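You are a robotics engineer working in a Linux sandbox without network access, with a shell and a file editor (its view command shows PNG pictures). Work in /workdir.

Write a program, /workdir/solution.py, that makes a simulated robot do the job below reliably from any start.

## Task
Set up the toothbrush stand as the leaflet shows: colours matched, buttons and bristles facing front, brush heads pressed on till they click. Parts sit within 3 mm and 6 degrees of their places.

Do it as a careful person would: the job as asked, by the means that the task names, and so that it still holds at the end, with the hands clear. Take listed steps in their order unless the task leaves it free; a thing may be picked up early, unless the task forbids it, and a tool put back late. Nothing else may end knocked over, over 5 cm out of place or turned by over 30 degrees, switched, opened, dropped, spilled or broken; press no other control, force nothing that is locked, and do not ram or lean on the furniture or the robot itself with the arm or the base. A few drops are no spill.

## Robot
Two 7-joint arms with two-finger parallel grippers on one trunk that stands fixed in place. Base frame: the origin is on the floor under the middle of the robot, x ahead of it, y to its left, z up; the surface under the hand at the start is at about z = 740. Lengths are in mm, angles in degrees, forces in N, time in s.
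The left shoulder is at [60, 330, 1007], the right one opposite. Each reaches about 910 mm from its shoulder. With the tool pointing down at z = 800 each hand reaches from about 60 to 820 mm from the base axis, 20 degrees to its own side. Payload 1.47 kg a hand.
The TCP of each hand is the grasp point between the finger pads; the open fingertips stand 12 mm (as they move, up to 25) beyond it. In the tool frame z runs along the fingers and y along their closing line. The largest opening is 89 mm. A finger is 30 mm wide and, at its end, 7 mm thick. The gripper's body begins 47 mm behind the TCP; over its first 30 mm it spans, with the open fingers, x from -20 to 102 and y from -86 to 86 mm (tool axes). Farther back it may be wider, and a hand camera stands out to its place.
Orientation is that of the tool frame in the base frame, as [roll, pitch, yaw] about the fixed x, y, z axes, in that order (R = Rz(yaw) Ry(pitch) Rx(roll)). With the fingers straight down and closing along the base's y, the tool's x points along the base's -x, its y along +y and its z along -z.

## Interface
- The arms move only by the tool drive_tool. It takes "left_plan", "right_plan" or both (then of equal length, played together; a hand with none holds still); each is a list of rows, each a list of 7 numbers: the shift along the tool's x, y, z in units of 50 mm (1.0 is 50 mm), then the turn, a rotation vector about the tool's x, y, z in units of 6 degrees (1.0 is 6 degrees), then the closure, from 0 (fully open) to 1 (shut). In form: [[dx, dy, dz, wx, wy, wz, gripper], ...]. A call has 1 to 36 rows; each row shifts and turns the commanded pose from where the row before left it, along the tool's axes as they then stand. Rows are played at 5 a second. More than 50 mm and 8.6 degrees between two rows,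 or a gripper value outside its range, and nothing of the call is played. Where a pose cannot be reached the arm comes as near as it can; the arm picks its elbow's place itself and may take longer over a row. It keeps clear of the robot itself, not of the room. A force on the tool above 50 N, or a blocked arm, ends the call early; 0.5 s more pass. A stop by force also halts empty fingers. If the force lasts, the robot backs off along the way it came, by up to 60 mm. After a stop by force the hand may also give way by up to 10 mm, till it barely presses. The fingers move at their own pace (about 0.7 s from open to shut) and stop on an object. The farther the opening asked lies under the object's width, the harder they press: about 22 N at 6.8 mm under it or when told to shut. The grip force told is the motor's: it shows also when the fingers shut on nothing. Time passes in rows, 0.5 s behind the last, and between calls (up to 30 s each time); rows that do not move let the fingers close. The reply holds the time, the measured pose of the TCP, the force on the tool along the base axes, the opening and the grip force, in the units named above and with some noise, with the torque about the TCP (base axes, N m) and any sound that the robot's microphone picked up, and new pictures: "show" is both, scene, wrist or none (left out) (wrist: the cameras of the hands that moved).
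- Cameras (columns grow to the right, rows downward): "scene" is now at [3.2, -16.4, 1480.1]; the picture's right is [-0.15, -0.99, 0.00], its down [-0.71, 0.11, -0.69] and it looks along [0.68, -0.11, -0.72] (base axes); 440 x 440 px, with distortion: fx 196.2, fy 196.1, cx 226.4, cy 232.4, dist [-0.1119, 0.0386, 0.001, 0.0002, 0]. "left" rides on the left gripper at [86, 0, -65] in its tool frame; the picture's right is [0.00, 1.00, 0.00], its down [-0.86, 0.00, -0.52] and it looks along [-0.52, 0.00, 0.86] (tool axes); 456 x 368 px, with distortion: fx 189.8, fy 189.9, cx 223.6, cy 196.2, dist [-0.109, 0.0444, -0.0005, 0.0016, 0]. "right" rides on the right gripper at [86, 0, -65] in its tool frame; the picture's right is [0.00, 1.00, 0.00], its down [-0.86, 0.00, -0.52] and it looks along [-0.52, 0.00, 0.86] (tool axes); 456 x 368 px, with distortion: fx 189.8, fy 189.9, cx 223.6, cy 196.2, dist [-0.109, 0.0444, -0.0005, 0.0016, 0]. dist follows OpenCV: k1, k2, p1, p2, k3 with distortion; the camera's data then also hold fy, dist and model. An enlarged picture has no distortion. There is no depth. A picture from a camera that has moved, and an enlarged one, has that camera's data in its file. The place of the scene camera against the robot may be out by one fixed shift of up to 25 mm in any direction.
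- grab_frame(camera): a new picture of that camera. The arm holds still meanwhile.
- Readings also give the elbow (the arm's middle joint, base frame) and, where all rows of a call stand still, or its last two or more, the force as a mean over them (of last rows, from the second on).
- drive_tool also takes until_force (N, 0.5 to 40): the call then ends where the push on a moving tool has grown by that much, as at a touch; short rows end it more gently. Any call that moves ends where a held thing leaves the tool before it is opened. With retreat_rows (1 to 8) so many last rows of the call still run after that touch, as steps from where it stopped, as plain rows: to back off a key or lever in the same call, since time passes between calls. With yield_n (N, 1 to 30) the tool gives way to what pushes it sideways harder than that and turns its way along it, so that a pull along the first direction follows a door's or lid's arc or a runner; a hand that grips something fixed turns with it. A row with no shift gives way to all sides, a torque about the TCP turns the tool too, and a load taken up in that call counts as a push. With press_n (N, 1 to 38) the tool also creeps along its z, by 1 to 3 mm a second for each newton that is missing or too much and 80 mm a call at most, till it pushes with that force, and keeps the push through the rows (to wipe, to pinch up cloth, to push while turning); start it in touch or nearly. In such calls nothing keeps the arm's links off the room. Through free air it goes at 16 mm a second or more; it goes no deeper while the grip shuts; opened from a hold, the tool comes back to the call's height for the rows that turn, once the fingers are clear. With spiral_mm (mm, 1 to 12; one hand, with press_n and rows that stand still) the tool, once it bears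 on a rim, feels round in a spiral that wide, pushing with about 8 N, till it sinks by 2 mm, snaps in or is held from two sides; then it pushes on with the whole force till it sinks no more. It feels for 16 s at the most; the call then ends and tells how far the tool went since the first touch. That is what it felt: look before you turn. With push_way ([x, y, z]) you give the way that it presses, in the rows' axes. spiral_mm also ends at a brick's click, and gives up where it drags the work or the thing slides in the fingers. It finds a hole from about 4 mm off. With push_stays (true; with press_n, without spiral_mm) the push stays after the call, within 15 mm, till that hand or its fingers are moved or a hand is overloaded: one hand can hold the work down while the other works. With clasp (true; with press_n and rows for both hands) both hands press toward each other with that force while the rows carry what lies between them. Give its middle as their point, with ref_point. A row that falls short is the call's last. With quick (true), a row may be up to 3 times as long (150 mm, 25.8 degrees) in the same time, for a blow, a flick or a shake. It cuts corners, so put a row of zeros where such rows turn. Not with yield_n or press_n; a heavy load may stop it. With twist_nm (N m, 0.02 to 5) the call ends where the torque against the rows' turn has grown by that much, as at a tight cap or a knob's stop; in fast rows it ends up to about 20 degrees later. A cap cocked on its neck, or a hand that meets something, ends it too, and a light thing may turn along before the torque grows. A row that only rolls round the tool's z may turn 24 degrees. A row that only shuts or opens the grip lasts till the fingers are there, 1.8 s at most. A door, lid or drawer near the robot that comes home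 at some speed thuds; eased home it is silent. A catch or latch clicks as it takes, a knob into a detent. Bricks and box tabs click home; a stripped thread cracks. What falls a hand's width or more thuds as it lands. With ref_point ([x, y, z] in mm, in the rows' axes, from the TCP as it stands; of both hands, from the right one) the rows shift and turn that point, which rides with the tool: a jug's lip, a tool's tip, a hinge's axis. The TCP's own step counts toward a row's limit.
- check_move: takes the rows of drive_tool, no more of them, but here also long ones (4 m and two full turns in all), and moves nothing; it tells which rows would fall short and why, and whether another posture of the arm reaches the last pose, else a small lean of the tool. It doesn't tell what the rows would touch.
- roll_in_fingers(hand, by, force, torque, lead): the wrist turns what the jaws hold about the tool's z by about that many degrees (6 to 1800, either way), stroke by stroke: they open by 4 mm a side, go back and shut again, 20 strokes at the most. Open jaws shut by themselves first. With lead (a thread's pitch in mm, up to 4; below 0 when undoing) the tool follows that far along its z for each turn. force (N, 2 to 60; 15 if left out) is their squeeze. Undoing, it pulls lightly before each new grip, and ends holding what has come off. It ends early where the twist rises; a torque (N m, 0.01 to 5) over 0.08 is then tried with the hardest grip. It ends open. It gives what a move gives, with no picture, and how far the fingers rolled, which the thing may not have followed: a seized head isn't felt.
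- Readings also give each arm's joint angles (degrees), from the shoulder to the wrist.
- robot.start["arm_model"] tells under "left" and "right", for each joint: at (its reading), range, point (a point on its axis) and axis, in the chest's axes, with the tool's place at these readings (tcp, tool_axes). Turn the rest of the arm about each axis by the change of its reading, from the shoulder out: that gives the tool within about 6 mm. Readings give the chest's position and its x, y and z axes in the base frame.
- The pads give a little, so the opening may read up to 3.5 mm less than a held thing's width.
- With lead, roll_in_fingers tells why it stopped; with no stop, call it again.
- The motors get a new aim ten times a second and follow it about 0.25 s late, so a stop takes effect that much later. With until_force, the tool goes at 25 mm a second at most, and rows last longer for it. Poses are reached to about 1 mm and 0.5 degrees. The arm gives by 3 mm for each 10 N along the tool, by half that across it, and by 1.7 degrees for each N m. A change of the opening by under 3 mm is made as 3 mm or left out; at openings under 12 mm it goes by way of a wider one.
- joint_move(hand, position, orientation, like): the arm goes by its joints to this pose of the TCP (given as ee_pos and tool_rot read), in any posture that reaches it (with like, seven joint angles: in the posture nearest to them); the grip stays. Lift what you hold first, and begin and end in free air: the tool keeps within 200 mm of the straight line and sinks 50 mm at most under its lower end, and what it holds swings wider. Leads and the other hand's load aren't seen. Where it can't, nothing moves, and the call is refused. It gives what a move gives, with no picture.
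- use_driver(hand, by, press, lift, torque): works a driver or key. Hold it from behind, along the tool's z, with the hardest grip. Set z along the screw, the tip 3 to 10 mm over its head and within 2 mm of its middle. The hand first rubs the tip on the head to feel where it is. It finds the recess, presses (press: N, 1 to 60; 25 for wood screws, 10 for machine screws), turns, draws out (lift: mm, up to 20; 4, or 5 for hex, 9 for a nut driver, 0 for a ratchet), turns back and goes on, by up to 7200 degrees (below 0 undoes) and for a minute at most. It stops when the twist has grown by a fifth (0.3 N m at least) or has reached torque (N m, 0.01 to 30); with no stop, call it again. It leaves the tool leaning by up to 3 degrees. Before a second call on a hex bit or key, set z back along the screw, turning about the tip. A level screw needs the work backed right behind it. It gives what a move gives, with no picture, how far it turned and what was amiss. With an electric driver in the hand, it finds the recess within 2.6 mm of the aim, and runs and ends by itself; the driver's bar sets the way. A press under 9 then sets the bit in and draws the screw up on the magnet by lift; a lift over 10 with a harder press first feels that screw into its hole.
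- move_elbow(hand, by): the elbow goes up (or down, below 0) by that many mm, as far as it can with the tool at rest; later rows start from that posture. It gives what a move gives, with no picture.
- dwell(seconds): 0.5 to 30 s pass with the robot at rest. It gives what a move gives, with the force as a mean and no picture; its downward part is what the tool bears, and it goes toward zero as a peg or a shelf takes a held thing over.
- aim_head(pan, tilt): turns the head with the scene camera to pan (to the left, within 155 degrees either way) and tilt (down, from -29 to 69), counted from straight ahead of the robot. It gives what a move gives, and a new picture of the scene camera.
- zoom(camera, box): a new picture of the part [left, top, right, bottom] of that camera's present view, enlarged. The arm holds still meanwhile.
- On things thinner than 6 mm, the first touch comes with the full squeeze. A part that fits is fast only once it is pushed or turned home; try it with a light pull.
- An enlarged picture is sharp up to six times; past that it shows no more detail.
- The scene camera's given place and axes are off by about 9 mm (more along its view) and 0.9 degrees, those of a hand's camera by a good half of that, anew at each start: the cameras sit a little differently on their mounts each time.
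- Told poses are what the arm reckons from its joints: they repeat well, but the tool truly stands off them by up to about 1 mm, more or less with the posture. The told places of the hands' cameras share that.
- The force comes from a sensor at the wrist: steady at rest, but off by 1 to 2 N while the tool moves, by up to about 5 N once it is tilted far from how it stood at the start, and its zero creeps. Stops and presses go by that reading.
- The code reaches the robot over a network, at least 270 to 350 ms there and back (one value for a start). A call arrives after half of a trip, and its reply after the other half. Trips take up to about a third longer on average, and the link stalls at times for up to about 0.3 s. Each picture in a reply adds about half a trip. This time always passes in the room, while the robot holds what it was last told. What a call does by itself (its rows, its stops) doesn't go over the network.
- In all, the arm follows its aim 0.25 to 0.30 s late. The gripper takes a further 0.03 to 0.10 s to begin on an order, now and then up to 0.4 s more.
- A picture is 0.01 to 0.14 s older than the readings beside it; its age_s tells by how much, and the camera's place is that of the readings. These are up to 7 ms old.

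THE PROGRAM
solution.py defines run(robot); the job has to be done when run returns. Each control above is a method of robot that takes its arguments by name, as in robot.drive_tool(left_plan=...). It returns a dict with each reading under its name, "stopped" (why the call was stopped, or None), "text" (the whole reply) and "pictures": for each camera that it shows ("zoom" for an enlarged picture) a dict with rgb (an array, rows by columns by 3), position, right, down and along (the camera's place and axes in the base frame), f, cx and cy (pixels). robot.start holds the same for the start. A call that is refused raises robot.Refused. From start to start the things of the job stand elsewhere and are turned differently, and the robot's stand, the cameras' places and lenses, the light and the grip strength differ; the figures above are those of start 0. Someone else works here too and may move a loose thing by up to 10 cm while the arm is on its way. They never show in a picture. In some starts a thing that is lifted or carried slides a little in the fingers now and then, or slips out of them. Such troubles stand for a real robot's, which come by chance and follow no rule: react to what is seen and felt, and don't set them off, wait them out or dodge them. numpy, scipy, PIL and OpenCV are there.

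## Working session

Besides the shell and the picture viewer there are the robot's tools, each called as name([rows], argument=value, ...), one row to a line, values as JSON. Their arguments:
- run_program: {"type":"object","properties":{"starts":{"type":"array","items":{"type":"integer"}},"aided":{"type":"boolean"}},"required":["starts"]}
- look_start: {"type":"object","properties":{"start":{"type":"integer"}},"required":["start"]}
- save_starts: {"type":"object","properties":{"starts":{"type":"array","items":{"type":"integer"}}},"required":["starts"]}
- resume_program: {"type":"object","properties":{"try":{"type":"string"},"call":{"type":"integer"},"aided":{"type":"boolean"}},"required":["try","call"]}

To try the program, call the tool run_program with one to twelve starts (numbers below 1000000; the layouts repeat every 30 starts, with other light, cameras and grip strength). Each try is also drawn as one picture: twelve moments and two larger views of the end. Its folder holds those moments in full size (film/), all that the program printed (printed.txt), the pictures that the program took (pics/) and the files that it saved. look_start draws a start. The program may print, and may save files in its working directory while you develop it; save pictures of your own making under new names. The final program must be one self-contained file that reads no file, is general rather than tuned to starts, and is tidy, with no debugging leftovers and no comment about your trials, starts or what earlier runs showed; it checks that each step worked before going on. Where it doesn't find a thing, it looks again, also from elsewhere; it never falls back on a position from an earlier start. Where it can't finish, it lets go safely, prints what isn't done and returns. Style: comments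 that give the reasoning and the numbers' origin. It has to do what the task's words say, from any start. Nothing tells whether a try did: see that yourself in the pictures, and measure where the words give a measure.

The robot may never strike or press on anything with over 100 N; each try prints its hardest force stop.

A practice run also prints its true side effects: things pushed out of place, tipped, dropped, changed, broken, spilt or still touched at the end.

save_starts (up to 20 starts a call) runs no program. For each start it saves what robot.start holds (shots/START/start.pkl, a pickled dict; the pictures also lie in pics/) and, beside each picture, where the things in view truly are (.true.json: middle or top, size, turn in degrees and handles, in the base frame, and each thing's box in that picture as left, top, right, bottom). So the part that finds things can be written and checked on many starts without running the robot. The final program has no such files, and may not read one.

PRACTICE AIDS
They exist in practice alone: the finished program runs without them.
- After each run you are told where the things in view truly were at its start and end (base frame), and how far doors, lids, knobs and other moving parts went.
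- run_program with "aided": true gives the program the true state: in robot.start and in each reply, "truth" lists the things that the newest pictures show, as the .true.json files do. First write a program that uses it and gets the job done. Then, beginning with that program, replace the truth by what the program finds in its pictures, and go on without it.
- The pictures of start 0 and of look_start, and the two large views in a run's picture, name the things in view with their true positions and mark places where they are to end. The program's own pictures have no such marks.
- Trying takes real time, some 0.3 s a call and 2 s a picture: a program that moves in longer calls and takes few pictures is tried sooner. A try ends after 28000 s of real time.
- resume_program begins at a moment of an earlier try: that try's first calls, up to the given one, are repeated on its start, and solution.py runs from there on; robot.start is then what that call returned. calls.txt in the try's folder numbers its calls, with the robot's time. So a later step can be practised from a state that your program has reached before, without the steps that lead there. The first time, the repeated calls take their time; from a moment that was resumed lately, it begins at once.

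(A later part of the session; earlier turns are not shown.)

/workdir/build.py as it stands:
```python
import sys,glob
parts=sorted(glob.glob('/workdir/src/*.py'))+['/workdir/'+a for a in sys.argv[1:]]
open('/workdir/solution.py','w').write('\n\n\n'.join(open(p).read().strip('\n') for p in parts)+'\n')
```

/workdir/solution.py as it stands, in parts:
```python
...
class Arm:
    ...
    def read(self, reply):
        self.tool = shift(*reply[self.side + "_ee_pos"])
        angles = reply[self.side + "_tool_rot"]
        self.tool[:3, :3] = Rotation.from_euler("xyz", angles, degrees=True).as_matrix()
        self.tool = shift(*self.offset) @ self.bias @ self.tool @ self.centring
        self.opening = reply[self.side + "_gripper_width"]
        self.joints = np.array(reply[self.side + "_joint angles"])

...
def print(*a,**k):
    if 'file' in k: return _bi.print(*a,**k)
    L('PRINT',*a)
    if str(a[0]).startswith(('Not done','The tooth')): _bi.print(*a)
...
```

```bash
cd /workdir && cat src/h_job.py src/i_run.py
```

```text
# ---------------------------------------------------------------- the job: grips

GAP = 12.0               # how far short of its first touch a carried part stops
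SAG = 10.0               # how far it is allowed for to slide in the fingers on the way
TABLE_FRONT = -220.0     # the table's edge, in the stand's frame
TRAY_EDGE = 155.0        # the trays begin this far to either side


def on_edge(part):
    return isinstance(part, Ring) and lies(part.pose)


class Planner(Finder):
    def floor(self, part, pose):
        """The height of the surface that the fingers must not touch beside the part."""
        bottom = self.lowest(part.pieces, pose)
        return bottom if abs(bottom - STAND_TOP) < 4 else min(bottom, TRAY)

    def grasp(self, part, contact, attitude, width, bite):
        """The tool's pose in the part's frame, raised where the fingers would touch down."""
        tool = shift(*carry(part.pose, contact)) @ attitude @ shift(z=bite - finger_reach(width))
        lift = self.floor(part, part.pose) + 0.7 - self.lowest(finger_pieces(width), tool)
        return inverse(part.pose) @ shift(z=max(lift, 0)) @ tool

    @staticmethod
    def span(part, grasp, width):
        """The width of all that lies between the fingers, 2.5 mm or more from their ends."""
        x, y, z = carry(inverse(grasp), part.cloud).T
        between = y[(np.abs(x) < 14) & (z < finger_reach(width) - 2.5)]
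        return np.ptp(between) if len(between) else 0.0

    def bites(self, part, grasp, width):
        """Whether the pads would close on about that width, not on an edge or a wider portion."""
        return 0.8 * width < self.span(part, grasp, width) < width + 4

    def crowding(self, tool, opening, cloud):
        """A cost for the hand's lack of room at a pose and on the way up from it."""
        hand = hand_pieces(round(opening))
        over_table = abs(tool[1, 3] - self.stand[1, 3]) < 60          # no tray lies before the stand
        if self.lowest(hand[2:], tool) < (TABLE + 8 if over_table else RIMS - 3):
            return np.inf
        room = min(self.room(hand, shift(z=up) @ tool, cloud) for up in (0, 15, 30, 50, 75, 100, 130))
        return 4 * ramp(room, 8, 0.5) if room > 2 else np.inf

    def plan(self, part, moves, opening, sliding=False):
        """Of the (cost, grasp, goals) moves, each goal a (cost, pose) pair, the easiest that
        an arm can make with room for its hand at both ends, or all along if the part is to
        slide: (arm, grasp, goal), or None."""
        clouds, seat = (self.cloud(part), self.cloud(part, part.host)), self.seat(part)

        def cloud(pose):
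            """At its seat, the fingers are meant to come close to the part's host."""
            return clouds[int(apart(pose, seat)[0] < 60)]

        options = []
        for arm in self.arms:
            # A grip that has failed speaks against that grip, and more so with the same arm.
            failed = [(tool @ turn(z=flip), 9 if user is arm else 5) for user, tool in part.failed for flip in (0, 180)]
            for index, (cost, grasp, goals) in enumerate(moves):
                pick = part.pose @ grasp
                above = placed_at(pick, (*pick[:2, 3], max(CRUISE, pick[2, 3])))
                cost += arm.strain(pick) / 2 + arm.strain(above)
                cost += ramp(arm.sign * (self.stand[1, 3] - pick[1, 3]), 0, 150)         # reaching across
                cost += sum(blame for tool, blame in failed if max(apart(pick, tool)) < 20)
                if cost < np.inf and self.room(HAND, grasp, part.cloud) > 3:
                    for extra, goal in goals:
                        place = goal @ grasp
                        extra += abs(arm.roll(place) - arm.roll(pick)) / 200 + arm.strain(shift(z=35) @ place)
                        heapq.heappush(options, (cost + extra, len(options), False, arm, index, goal))
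        at_pick, count, refusals = {}, len(options), 0
        while options and options[0][0] < np.inf and refusals < 12:
            cost, _, roomy, arm, index, goal = heapq.heappop(options)
            grasp = moves[index][1]
            pick, place = part.pose @ grasp, goal @ grasp
            if not roomy:        # the dear check is made only when the option's turn has come
                if index not in at_pick:
                    at_pick[index] = self.crowding(pick, opening, cloud(part.pose))
                if at_pick[index] < np.inf:
                    count += 1
                    stops = arm.path(pick, place, 15.0) if sliding else [place]
                    cost += at_pick[index] + max(self.crowding(stop, opening, cloud(goal)) for stop in stops)
                    heapq.heappush(options, (cost, count, True, arm, index, goal))
                continue
            self.make_way(arm)
            if abs(arm.joints[2]) > 75 or refusals == 4:
                self.straighten(arm)
            way = [shift(z=up) @ pose for pose, up in ((pick, 100), (pick, 0), (pick, 60), (place, 50), (place, 0))]
            if arm.can_follow(*way):
                return arm, grasp, goal
            refusals += 1
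        return None

    def plan_upright(self, part, goals):
        """A move of a standing part by its usual grip."""
        attitude = placed_at(part.pose, (0, 0, 0))
        moves = []
        for (yaw, cost), tilt in itertools.product(part.grips.items(), range(-24, 25, 8)):
            grasp = self.grasp(part, part.contact, attitude @ facing(yaw, tilt), part.width, part.bite)
            if self.bites(part, grasp, part.width):
                moves.append((cost + abs(tilt) / 10, grasp, goals))
        return self.plan(part, moves, part.width + part.leeway + 2)

    def plan_home(self, part):
        period = 15 if not part.period else part.alike
        return self.plan_upright(part, [(0.0, self.seat(part) @ turn(z=yaw)) for yaw in range(0, 360, period)])

    def spot_goals(self, part, attitude):
        """(cost, pose) pairs for the part on the bare table before the stand, turned any way.
        A hand that stands a part up leans toward its top, so that should point away from the stand."""
        cloud = self.cloud(part)
        spots = carry(self.stand, [(x, y, TABLE - STAND_TOP) for x in (-105, -135) for y in (0, -50, 50)])
        goals = []
        for (k, spot), yaw in itertools.product(enumerate(spots), range(0, 360, 30)):
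            goal = shift(*spot) @ part.grounded(turn(z=yaw) @ attitude)
            cost = k / 20 + 20 * ramp(self.room(part.pieces, goal, cloud), 30, 0) ** 2
            cost += 3 * lies(goal) * ramp(goal[:3, 2] @ self.stand[:3, 0], -0.7, 0.3)
            if part.pose is None or max(apart(goal, part.pose, part.middle)) > 25:       # else nothing is gained
                goals.append((cost, goal))
        return goals

    def plan_shift(self, part, waist, leeway, quarter):
        """A move to the free table, with or without a quarter turn toward upright. The turn is
        about the closing line, with the hand tilted one way before it and the other way after."""
        attitude = placed_at(part.pose, (0, 0, 0))
        angle = quarter * (lean_of(part.pose) if lies(part.pose) else 90)
        band = part.cloud[np.abs(part.cloud[:, 2] - waist) < 12]
        tilts = np.arange(-16, 17, 8) * (1 if quarter else 2)
        # Beside a wall, a part on its end may have to be taken with the edges of the pads.
        asides = (0,) if quarter or lies(part.pose) else (0, -8, 8)
        spins = (0,) if lies(part.pose) else range(0, 360 if quarter else 180, 90 if part.period else 30)
        moves, widest = [], 0.0
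        for heading in heading_of(part.pose) + np.array(spins):
            closing = turn(z=heading)[:3, 1]
            goals = self.spot_goals(part, turn(*-angle * closing) @ attitude)
            rest, width = goals[0][1], np.ptp(carry(attitude, band) @ closing)
            widest = max(widest, width)
            for tilt, flip, aside in itertools.product(tilts, (0, 180), asides):
                tool = facing(heading, tilt + (45 - angle) * quarter) @ turn(z=flip) @ shift(x=aside)
                grasp = self.grasp(part, (0, 0, waist), tool, width, 9.0)
                # After the turn the fingers must not reach below the part either.
                sunk = TABLE + 0.7 - self.lowest(finger_pieces(width), rest @ grasp)
                grasp = inverse(rest) @ shift(z=max(sunk, 0)) @ rest @ grasp
                if self.bites(part, grasp, width):
                    moves.append((abs(tilt - 3) / 20 + abs(aside) / 8, grasp, goals))
        choice = self.plan(part, moves, widest + leeway + 2)
        return choice and (*choice, self.span(part, choice[1], widest), leeway)

    def plan_rescue(self, part):
        """Stands a fallen part up or, where that is out of reach, first lays it elsewhere:
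        (arm, grasp, goal, width across the grip, leeway), or None."""
        if lean_of(part.pose) < UPRIGHT:
            choice = self.plan_upright(part, self.spot_goals(part, np.eye(4)))
            if choice:
                return *choice, part.width, part.leeway
        ways = [(waist, 12, True) for waist in part.waists[:1] if lean_of(part.pose) > UPRIGHT]
        ways += [(waist, leeway, False) for leeway in (12, 6) for waist in part.waists]
        first = len(part.failed)                 # a tray's rim may bar one way and not the next
        return next(filter(None, (self.plan_shift(part, *way) for way in ways[first:] + ways[:first])), None)

    def slides(self, part):
        """For each heading in which the part can slide to where it has more room: that heading
        and the (cost, pose) pairs on the way."""
        body, cloud = carry(part.pose, part.cloud), self.cloud(part)
        cloud = cloud[cloud[:, 2] > self.floor(part, part.pose) + 2]
        walls, sunk = KDTree(cloud), self.room([STAND_BODY], self.stand, body)

        def freedom(step):
            return np.minimum(walls.query(body + step)[0], 40).mean()

        def can_slide(step):
            """Not into anything, not toward the table's edge and not over a tray's rim."""
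            before, after = (carry(inverse(self.stand), points) for points in (body, body + step))
            reach = np.abs(before[:, 1])
            return (self.room(part.pieces, shift(*step) @ part.pose, cloud) > -2.5
                    and self.room([STAND_BODY], self.stand, body + step) > min(sunk, 0) - 1
                    and after[:, 0].min() > TABLE_FRONT + 30
                    and (reach.mean() > TRAY_EDGE or np.abs(after[:, 1]).max() < max(reach.max() + 2, TRAY_EDGE)))

        for heading in [*yaw_of(self.stand) + np.arange(0, 360, 45), *heading_of(part.pose) + np.array([0, 180])]:
            ahead, left = turn(z=heading)[:3, :2].T
            steps = list(itertools.takewhile(can_slide, np.outer(np.arange(5, 71, 5), ahead)))
            # A ring on its edge is to be tipped over wherever it is, and not set rolling.
            gain, roll = (1, 5 * abs(left @ part.pose[:3, 2])) if on_edge(part) else (0, 0)
            goals = [(loss / 4 + roll, shift(*step) @ part.pose) for step in steps[:3:-3]
                     for loss in [freedom(0) - freedom(step)] if loss < gain]
            if goals:
                yield heading, goals

    def plan_shove(self, part):
        """The shut fingertips push the part along the ground or, where they cannot get behind
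        it, bear on its top and drag it."""
        body, floor, fingers = carry(part.pose, part.cloud), self.floor(part, part.pose), finger_pieces(0)
        middle, top = body.mean(0), body[body[:, 2] > body[:, 2].max() - 1].mean(0)
        leans = [(0, 0)] + [side * np.array(lean) for lean in ((0, 15), (0, 30), (20, 0), (35, 0)) for side in (-1, 1)]
        pushes, drags = [], []
        for heading, goals in self.slides(part):
            ahead, left = turn(z=heading)[:3, :2].T
            along, across = (body - middle) @ ahead, (body - middle) @ left
            # As high as will not tip it over, so as to pass over a tray's rim.
            height = np.clip(body[along < along.min() + 3, 2].mean() - 2, floor + 1.5, floor + 12)
            for yaw, lean in itertools.product(range(0, 360, 45), leans):
                tips = facing(heading + yaw) @ turn(*lean) @ shift(z=-finger_reach(0))
                for aside in (0, -8, 8, across[along.argmin()]):
                    behind = along[np.abs(across - aside) < 15].min() - 22
                    tool = shift(*middle + aside * left + behind * ahead) @ tips
                    tool = shift(z=height - self.lowest(fingers, tool)) @ tool
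                    # Clear of the part at first, the fingers must run well into it further on.
                    if self.room(fingers, tool, body) > 1 and self.room(fingers, shift(*25 * ahead) @ tool, body) < -2:
                        pushes.append((abs(aside) / 8 + norm(lean) / 20, inverse(part.pose) @ tool, goals))
                for lead in (0, 5, 10):
                    tool = shift(*top + lead * ahead + 10 * UP) @ tips
                    for _ in range(3):
                        tool = shift(z=-self.room(fingers, tool, body)) @ tool
                    if self.room(fingers, tool, top[None]) < 4 and self.lowest(fingers, tool) > floor + 1.5:
                        drags.append((lead / 8 + norm(lean) / 10, inverse(part.pose) @ tool, goals))
        return self.plan(part, pushes, 0, sliding=True) or self.plan(part, drags, 0, sliding=True)


# ---------------------------------------------------------------- the job: steps

class Job(Planner):
    def approach(self, arm, part, grasp, opening, wary):
        """Looks at the part from just above the grip. True if it lies as planned for."""
        planned = part.pose
        tool = planned @ grasp
        top = carry(planned, part.points)[:, 2].max()
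        above = shift(z=top + 18 - self.lowest(finger_pieces(opening), tool)) @ tool
        arm.closure = 1 - opening / FULL_OPENING
        part.failed.append((arm, tool))          # until it has worked
        if wary:
            self.travel(arm, placed_at(above, (*above[:2, 3], max(above[2, 3], self.route(arm, above)[-2][2, 3]))))
            if not self.all_in_place(arm, planned[:3, 3]):
                part.failed.pop()
                self.survey_near(planned[:3, 3])
                if not part.sure or apart(planned, part.pose, part.middle)[0] > 10:
                    raise Setback("it has been moved")
                return False
        self.travel(arm, above)
        views = [arm.look(carry(planned, part.points), 14)]
        if not self.confirm(part, views, reach=5.0):
            part.upset = True
            raise Setback("it is no longer where it was")
        part.failed.pop()
        self.face(part, views)
        self.ground(part, views[0])
        distance, angle = apart(planned, part.pose, grasp[:3, 3])
        return distance < 6 and angle < 12

    def descend(self, arm, part, grasp):
        """Lowers the fingers to the part, gently enough to stop at whatever is in their way."""
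< truncated lines 252-291 >
...> (max(best + gain, 0.55) if slide else 0.35):
                best, arm.held = found, inverse(view.tool) @ pose
            if best > 0.75:
                break
        return seen

    def aim_at_seat(self, arm, part, goal, jolted):
        """Measures the held part and its place in one picture, so that the errors of arm and
        camera drop out. Returns the tool's pose that puts the part in its place."""
        pose = arm.tool @ arm.held
        lower = part.points[part.points[:, 2] < part.contact[2] + 10]
        mouth = shift(*-part.travel * self.way(part)) @ goal
        points = np.vstack([carry(pose, lower), carry(pose, [part.contact]), mouth[:3, 3]]
                           + ([goal[:3, 3] - 12 * UP] if part.host else []))
        view = arm.look(points, 12 if part.host else 22)
        if not self.in_hand(arm, view, jolted):
            raise Setback(SLID)
        others = self.others(part.host) + [(part.pieces, view.tool @ arm.held)]
        if part.host:
            host = part.host
            pose = self.bedded(host)
            about = placed_at(pose, goal[:3, 3])
            pose, found = fit(host.pieces, pose, [view], (1.5, 1.5, 0.2, 0.2, 0.2, 0.5), 2.5, others, about)
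            if found > 0.3:
                host.pose = pose
            seat = self.seat(part)
        else:
            about = shift(*mouth[:3, 3])
            stand, found = fit(self.top, self.stand, [view], (0.7, 0.7, 0.1, 0.01, 0.01, 0.1), 1.5, others, about)
            seat = self.seat(part, stand if found > 0.3 else self.stand)
        spin = yaw_of(view.tool @ arm.held) - yaw_of(seat)
        spin -= wrap(spin, part.alike) if part.period else 0
        return seat @ turn(z=spin) @ inverse(arm.held)

    def insert(self, arm, part, goal):
        for attempt, offset in enumerate(part.tries):
            if attempt in (0, 1, 5):
                seated = self.aim_at_seat(arm, part, goal, jolted=attempt > 0)
            tool = shift(*carry(turn(z=yaw_of(seated)), offset)) @ seated
            # Corrections under 0.7 mm are ignored by an arm at rest, so they are made on the way.
            for gap in (8, 5, 2):
                self.follow(arm, [shift(*-(part.travel + gap) * self.way(part)) @ tool], step=5, trust=0.5)
            if self.push_home(arm, part, tool):
                return
        self.stand_sure = False
        raise Setback("it does not go in")

    def push_home(self, arm, part, seated):
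        """Feeds the held part in until the tool is at `seated` and returns True, or backs out."""
        way = self.way(part)

        def remaining():
            return (seated[:3, 3] - arm.tool[:3, 3]) @ way

        def feed():
            before, beyond = np.inf, shift(*self.stand[:3, :3] @ part.excess) @ seated
            while 1.2 < remaining() < before - 1.5:          # a brush with the wall may stop it too
                before = remaining()
                self.check_hold(arm.move(beyond, step=1.0, until_force=part.push))

        outside = remaining() > part.travel
        feed()
        for _ in range(2):
            # Held askew, the pan binds in its slot. Let go, it settles on the slot's floor.
            if isinstance(part, Pan) and 1.5 < remaining() < part.travel - 35:
                arm.grip(arm.opening + 8)
                arm.grip(0)
                seated = shift(*remaining() * way) @ arm.aim
                feed()
        if isinstance(part, Head):
            # The shaft binds 12.5 mm short of home. A head that sinks freely has missed it.
            if (7 if outside else -np.inf) < remaining() < 15:
                self.click(arm, part, seated)
                return True
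        elif remaining() < part.slack:
            return True
        self.follow(arm, [shift(*-(part.travel + GAP - remaining()) * way) @ arm.aim], step=8)
        return False

    def click(self, arm, head, seated):
        """Presses harder each time until the catch is heard; a needlessly hard press makes the
        stand chatter. Arm and fingers give 0.65 mm for each newton."""
        arm.heard = ""
        for force in (14, 19, 25):
            goal = shift(z=-5 - 0.8 * force) @ seated
            step = norm(goal[:3, 3] - arm.aim[:3, 3]) / 35                # in a single call
            self.check_hold(arm.move(goal, step=step, until_force=force))
            head.latched = head.latched or "snap" in arm.heard or "click" in arm.heard
            if head.latched:
                break
        self.twist(arm, head)

    def twist(self, arm, part):
        """Turns the held part in its seat to face front. A handle turns with its head."""
        pose = arm.tool @ arm.held
        spin = turn(z=-self.heading_error(part, pose))
        if isinstance(part, Head):
            part.host.pose = part.host.pose @ spin
        self.follow(arm, [pose @ spin @ inverse(pose) @ arm.aim])

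    @staticmethod
    def check_hold(stopped):
        """A move that feels for a touch may be stopped by it, but not by losing the part."""
        if stopped and (DROPPED in stopped or SLID in stopped):
            raise Setback(stopped)

    def release(self, arm, leeway):
        """Lets go, rises and looks whether the part has stayed as it was held."""
        part = arm.load
        part.pose, part.sure = arm.tool @ arm.held, True
        arm.load = None
        arm.grip(arm.opening + leeway)
        top = carry(part.pose, part.points)[:, 2].max()
        rise = top + 18 - self.lowest(finger_pieces(arm.opening), arm.tool)
        self.follow(arm, [shift(z=rise) @ arm.aim], step=15)
        view = self.look_at_stand(arm) if isinstance(part, Pan) else arm.look(carry(part.pose, part.points), 14)
        if not self.confirm(part, [view]):
            part.upset = True
            raise Setback("it did not stay")

    def set_down(self, arm, goal):
        """Carries the held part to a resting pose on the table and lowers it till it bears,
        which may be sooner or later than expected if it has slid or swung."""
        part = arm.load
        self.travel(arm, shift(z=GAP + arm.sag) @ goal @ inverse(arm.held))
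        self.in_hand(arm, arm.look(carry(arm.tool @ arm.held, part.points), 12))
        tool = goal @ inverse(arm.held)
        bottom = shift(z=TABLE - 3 - self.lowest(finger_pieces(arm.opening), tool)) @ tool
        self.check_hold(arm.move(shift(z=8) @ tool, step=4, until_force=4)
                        or arm.move(bottom, step=1.0, until_force=2.5))
        arm.held = inverse(arm.tool) @ placed_at(goal, (*(arm.tool @ arm.held)[:2, 3], goal[2, 3]))
        self.release(arm, 16)

    def shove(self, part, arm, grasp, goal):
        arm.closure = 1.0
        self.travel(arm, shift(z=30) @ part.pose @ grasp)
        self.descend(arm, part, grasp)
        on_top = self.room(finger_pieces(0), grasp, part.cloud) < 1
        self.stand_sure = not arm.move(goal @ grasp, step=3, **{"press_n": 3} if on_top else {"until_force": 4})
        part.pose, part.upset = placed_at(part.pose, (arm.tool @ inverse(grasp))[:3, 3]), True
        self.recover()

    def rescue(self, part):
        """Brings a fallen or hemmed-in part a step nearer to standing free on the table. It is
        shoved to another spot where no grip is found, and after every two grips that failed."""
        for _ in range(4):
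            choice = self.plan_rescue(part)
            if choice is None or len(part.failed) % 3 == (0 if on_edge(part) else 2):
                push = self.plan_shove(part)
                if push:
                    return self.shove(part, *push)
            if choice is None:
                part.upset = True
                raise Setback("it lies where the fingers have no room")
            arm, grasp, goal, width, leeway = choice
            if self.approach(arm, part, grasp, width + leeway, wary=False):
                break
        self.pick(arm, part, grasp, width)
        self.set_down(arm, goal)

    def fetch(self, part):
        """Grips the part so that it can go home. Returns the arm and the pose it is to take."""
        for attempt in range(4):
            choice = self.plan_home(part)
            if choice is None:
                part.hemmed = not self.has_entered(part, part.pose)
                raise Setback("no grip suits both its place and its seat")
            arm, grasp, goal = choice
            if self.approach(arm, part, grasp, part.width + part.leeway, wary=attempt == 0):
                break
        self.pick(arm, part, grasp, part.width)
        return arm, goal

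    def bring_home(self, part):
        seated = self.is_seated(part)
        arm, goal = self.fetch(part)
        way, left = self.way(part), self.short_of_seat(part, arm.tool @ arm.held)
        if seated:
            self.twist(arm, part)
            part.askew += 0.5                    # lest an error of measuring keep it going
        elif left < part.travel - 2:
            if not self.push_home(arm, part, shift(*left * way) @ arm.tool):
                self.insert(arm, part, goal)
        else:
            self.travel(arm, shift(*-(part.travel + GAP) * way) @ goal @ inverse(arm.held))
            self.insert(arm, part, goal)
        self.release(arm, part.leeway)

    def put_aside(self, arm):
        part, grasp = arm.load, inverse(arm.held)
        pose, cloud = arm.tool @ arm.held, self.cloud()
        attitude = turn(z=yaw_of(pose)) if lean_of(pose) < UPRIGHT else placed_at(pose, (0, 0, 0))
        goals = [(cost + arm.strain(goal @ grasp) + apart(goal, pose)[1] / 100, goal)
                 for cost, goal in self.spot_goals(part, attitude)]
        goals = [(cost + min(self.crowding(goal @ grasp, arm.opening + 16, cloud), 10), goal)
                 for cost, goal in heapq.nsmallest(18, goals, key=lambda option: option[0])]
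        self.set_down(arm, min(goals, key=lambda option: option[0])[1])

    def recover(self):
        """Empties and raises the hands after a setback."""
        for arm in self.arms:
            part = arm.load
            if part and arm.opening > 1 and not part.latched:
                # At worst it now hangs by its upper end.
                top = carry(arm.tool @ arm.held, part.points)[:, 2].max()
                arm.gripped, arm.sag = arm.opening, top - self.lowest(finger_pieces(arm.opening), arm.tool)
                self.attempt(part.name, self.put_aside, arm)
            if arm.load:
                part.pose, part.upset, arm.load = arm.tool @ arm.held, True, None
                arm.grip(arm.opening + 16)
            elif arm.closure == 1 and arm.opening > 1:
                arm.grip(arm.opening + 16)
            high = placed_at(arm.aim, (*arm.aim[:2, 3], CRUISE))
            for _ in range(8):                   # at a joint's limit a call gains only part of the way
                if arm.tool[2, 3] < CRUISE - 10:
                    arm.move(high, step=15)

    def attempt(self, name, action, *arguments):
        """Runs an action and tells whether it went through. Fits to pictures that show too
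        little end in a ValueError."""
        try:
            action(*arguments)
        except (Setback, self.robot.Refused, ValueError) as setback:
            print(f"{name}: {setback}")
            return False
        return True

    def advance(self, part):
        """Takes the next step that brings the part toward its place."""
        if not self.stand_sure:
            self.look_at_stand(self.busy_arm())
        elif not part.sure:
            self.find(part)
        elif part.upset or not (part.faced or lean_of(part.pose) > UPRIGHT):
            self.close_look(part)
        elif lean_of(part.pose) > UPRIGHT or part.hemmed:
            part.hemmed = False
            self.rescue(part)
        elif not self.at_home(part):
            if part.hood and part.hood.done:
                part.hood.done = False
                self.put_aside(self.fetch(part.hood)[0])
            self.bring_home(part)
            if isinstance(part, Handle):         # its button may have been on the far side
                self.check(part)
        else:
            part.done = True

    def install(self, part):
        """Works on a part until it is in its place, and tells whether it is."""
        setbacks = 0
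        try:
            for _ in range(40):
                if part.done or (setbacks > 11 and part.sure):       # the hands must know where it is
                    break
                if not self.attempt(part.name, self.advance, part):
                    setbacks += 1
                    self.recover()
        except Lost as lost:
            print(f"{part.name}: {lost}")
        return part.done

    def review(self, part):
        """Checks a finished part and strikes it off if it is out of place. A part that bears
        another is hidden and cannot have left its seat. But a handle may have turned; with its
        head on, it is turned back by the head."""
        covered = any(other.base is part and self.is_seated(other) for other in self.parts)
        if not part.done or (covered and not isinstance(part, Handle)):
            return
        before = part.pose
        if not self.attempt(part.name, self.check, part) or (covered and not self.is_seated(part)):
            part.pose, part.sure = before, True
        elif part.head and part.head.done:
            part.head.pose = part.head.pose @ turn(z=yaw_of(part.pose) - yaw_of(before))
            part.head.done = self.at_home(part.head)
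        else:
            part.done = self.at_home(part)

    def work(self):
        stuck = set()
        for part in self.parts:
            if not part.done and isinstance(part, (Head, Hood)):
                self.review(part.host.host or part.host)
            for needed in part.bases() + [part]:
                if needed in stuck or not self.install(needed):
                    stuck.add(needed)
                    break

    def prepare(self):
        for arm in self.arms:
            self.follow(arm, [placed_at(arm.tool, (*arm.tool[:2, 3], 1080)), placed_at(arm.tool, arm.park[:3, 3])])
            arm.straighten()
        self.stand = self.find_stand(self.arms[0])
        self.leaflet = self.stand @ shift(145, 0, TABLE - STAND_TOP)         # close behind, until it is seen
        for arm in self.arms[::-1]:
            self.calibrate(arm, first=arm is self.arms[1])
            self.survey(-10, 290 * arm.sign)
            self.find_leaflet(arm)
def run(robot):
    job = Job(robot)
    if any(job.attempt("getting ready", job.prepare) for _ in range(3)):
        for _ in range(3):
            job.work()
            for part in job.parts:
                job.review(part)
            if all(part.done for part in job.parts):
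                break
        job.recover()
        for arm in job.arms:
            job.attempt("parking", job.straighten, arm)
    undone = [part.name for part in job.parts if not part.done]
    print("Not done: " + ", ".join(undone) if undone else "The toothbrush stand is set up.")
```

```bash
cd /workdir && export OMP_NUM_THREADS=1 && rm -rf /tmp/src_034 && cp -r src /tmp/src_034 && python3 build.py && wc solution.py && python3 - <<'E'
import ast,collections,re
s=open('solution.py').read()
t=ast.parse(s)
words=collections.Counter(re.findall(r'\w+',s))
defs=set()
for n in ast.walk(t):
    if isinstance(n,(ast.FunctionDef,ast.ClassDef)): defs.add(n.name)
    elif isinstance(n,ast.Name) and isinstance(n.ctx,ast.Store): defs.add(n.id)
    elif isinstance(n,ast.Attribute) and isinstance(n.ctx,ast.Store): defs.add(n.attr)
    elif isinstance(n,ast.arg): defs.add(n.arg)
    elif isinstance(n,(ast.Import,ast.ImportFrom)):
        for a in n.names: defs.add((a.asname or a.name).split('.')[0])
print([d for d in defs if words[d]<2])
# unused locals per function
for f in ast.walk(t):
    if isinstance(f,ast.FunctionDef):
        st={n.id for n in ast.walk(f) if isinstance(n,ast.Name) and isinstance(n.ctx,ast.Store)}|{a.arg for a in f.args.args}
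        ld={n.id for n in ast.walk(f) if isinstance(n,ast.Name) and isinstance(n.ctx,ast.Load)}
        u=st-ld-{'_','self'}
        if u: print(f.name,u)
print(max(map(len,s.splitlines())))
E
grep -n -i -E "truth|open\(|pickle|start [0-9]|trial|run 0|debug|TODO" solution.py; sed -n 1,40p solution.py; tail -20 solution.py
```

```text
  2060  13481 105620 solution.py
[]
end_up {'others', 'views'}
end_up {'others'}
120
"""Sets up the toothbrush stand in the leaflet's order: drip pan; tube, timer and
beaker; handles; name rings; brush heads; hoods.

Each hand first calibrates its camera on the stand. Every part is then found by fitting
its outline to pictures, gripped, measured again in the fingers just over its place, set
in under a force limit and checked in a new picture. A part that is not where it was is
searched for, and one that has fallen over is stood up first.

Lengths are in mm, angles in degrees. Poses are 4x4 matrices. The stand's frame and each
part's frame have z up and x toward the back, so "facing front" is a yaw of zero.
"""
import functools
import heapq
import itertools

import cv2
import numpy as np
from scipy.ndimage import gaussian_filter1d
from scipy.spatial import ConvexHull, KDTree
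from scipy.spatial.transform import Rotation

UP = np.array([0.0, 0.0, 1.0])


class Setback(Exception):
    """A step did not work; the part is looked for afresh and tried again."""


class Lost(Exception):
    """A part cannot be found."""


# ---------------------------------------------------------------- poses

def shift(x=0.0, y=0.0, z=0.0):
    pose = np.eye(4)
    pose[:3, 3] = x, y, z
    return pose


        for arm in self.arms[::-1]:
            self.calibrate(arm, first=arm is self.arms[1])
            self.survey(-10, 290 * arm.sign)
            self.find_leaflet(arm)


def run(robot):
    job = Job(robot)
    if any(job.attempt("getting ready", job.prepare) for _ in range(3)):
        for _ in range(3):
            job.work()
            for part in job.parts:
                job.review(part)
            if all(part.done for part in job.parts):
                break
        job.recover()
        for arm in job.arms:
            job.attempt("parking", job.straighten, arm)
    undone = [part.name for part in job.parts if not part.done]
    print("Not done: " + ", ".join(undone) if undone else "The toothbrush stand is set up.")
```

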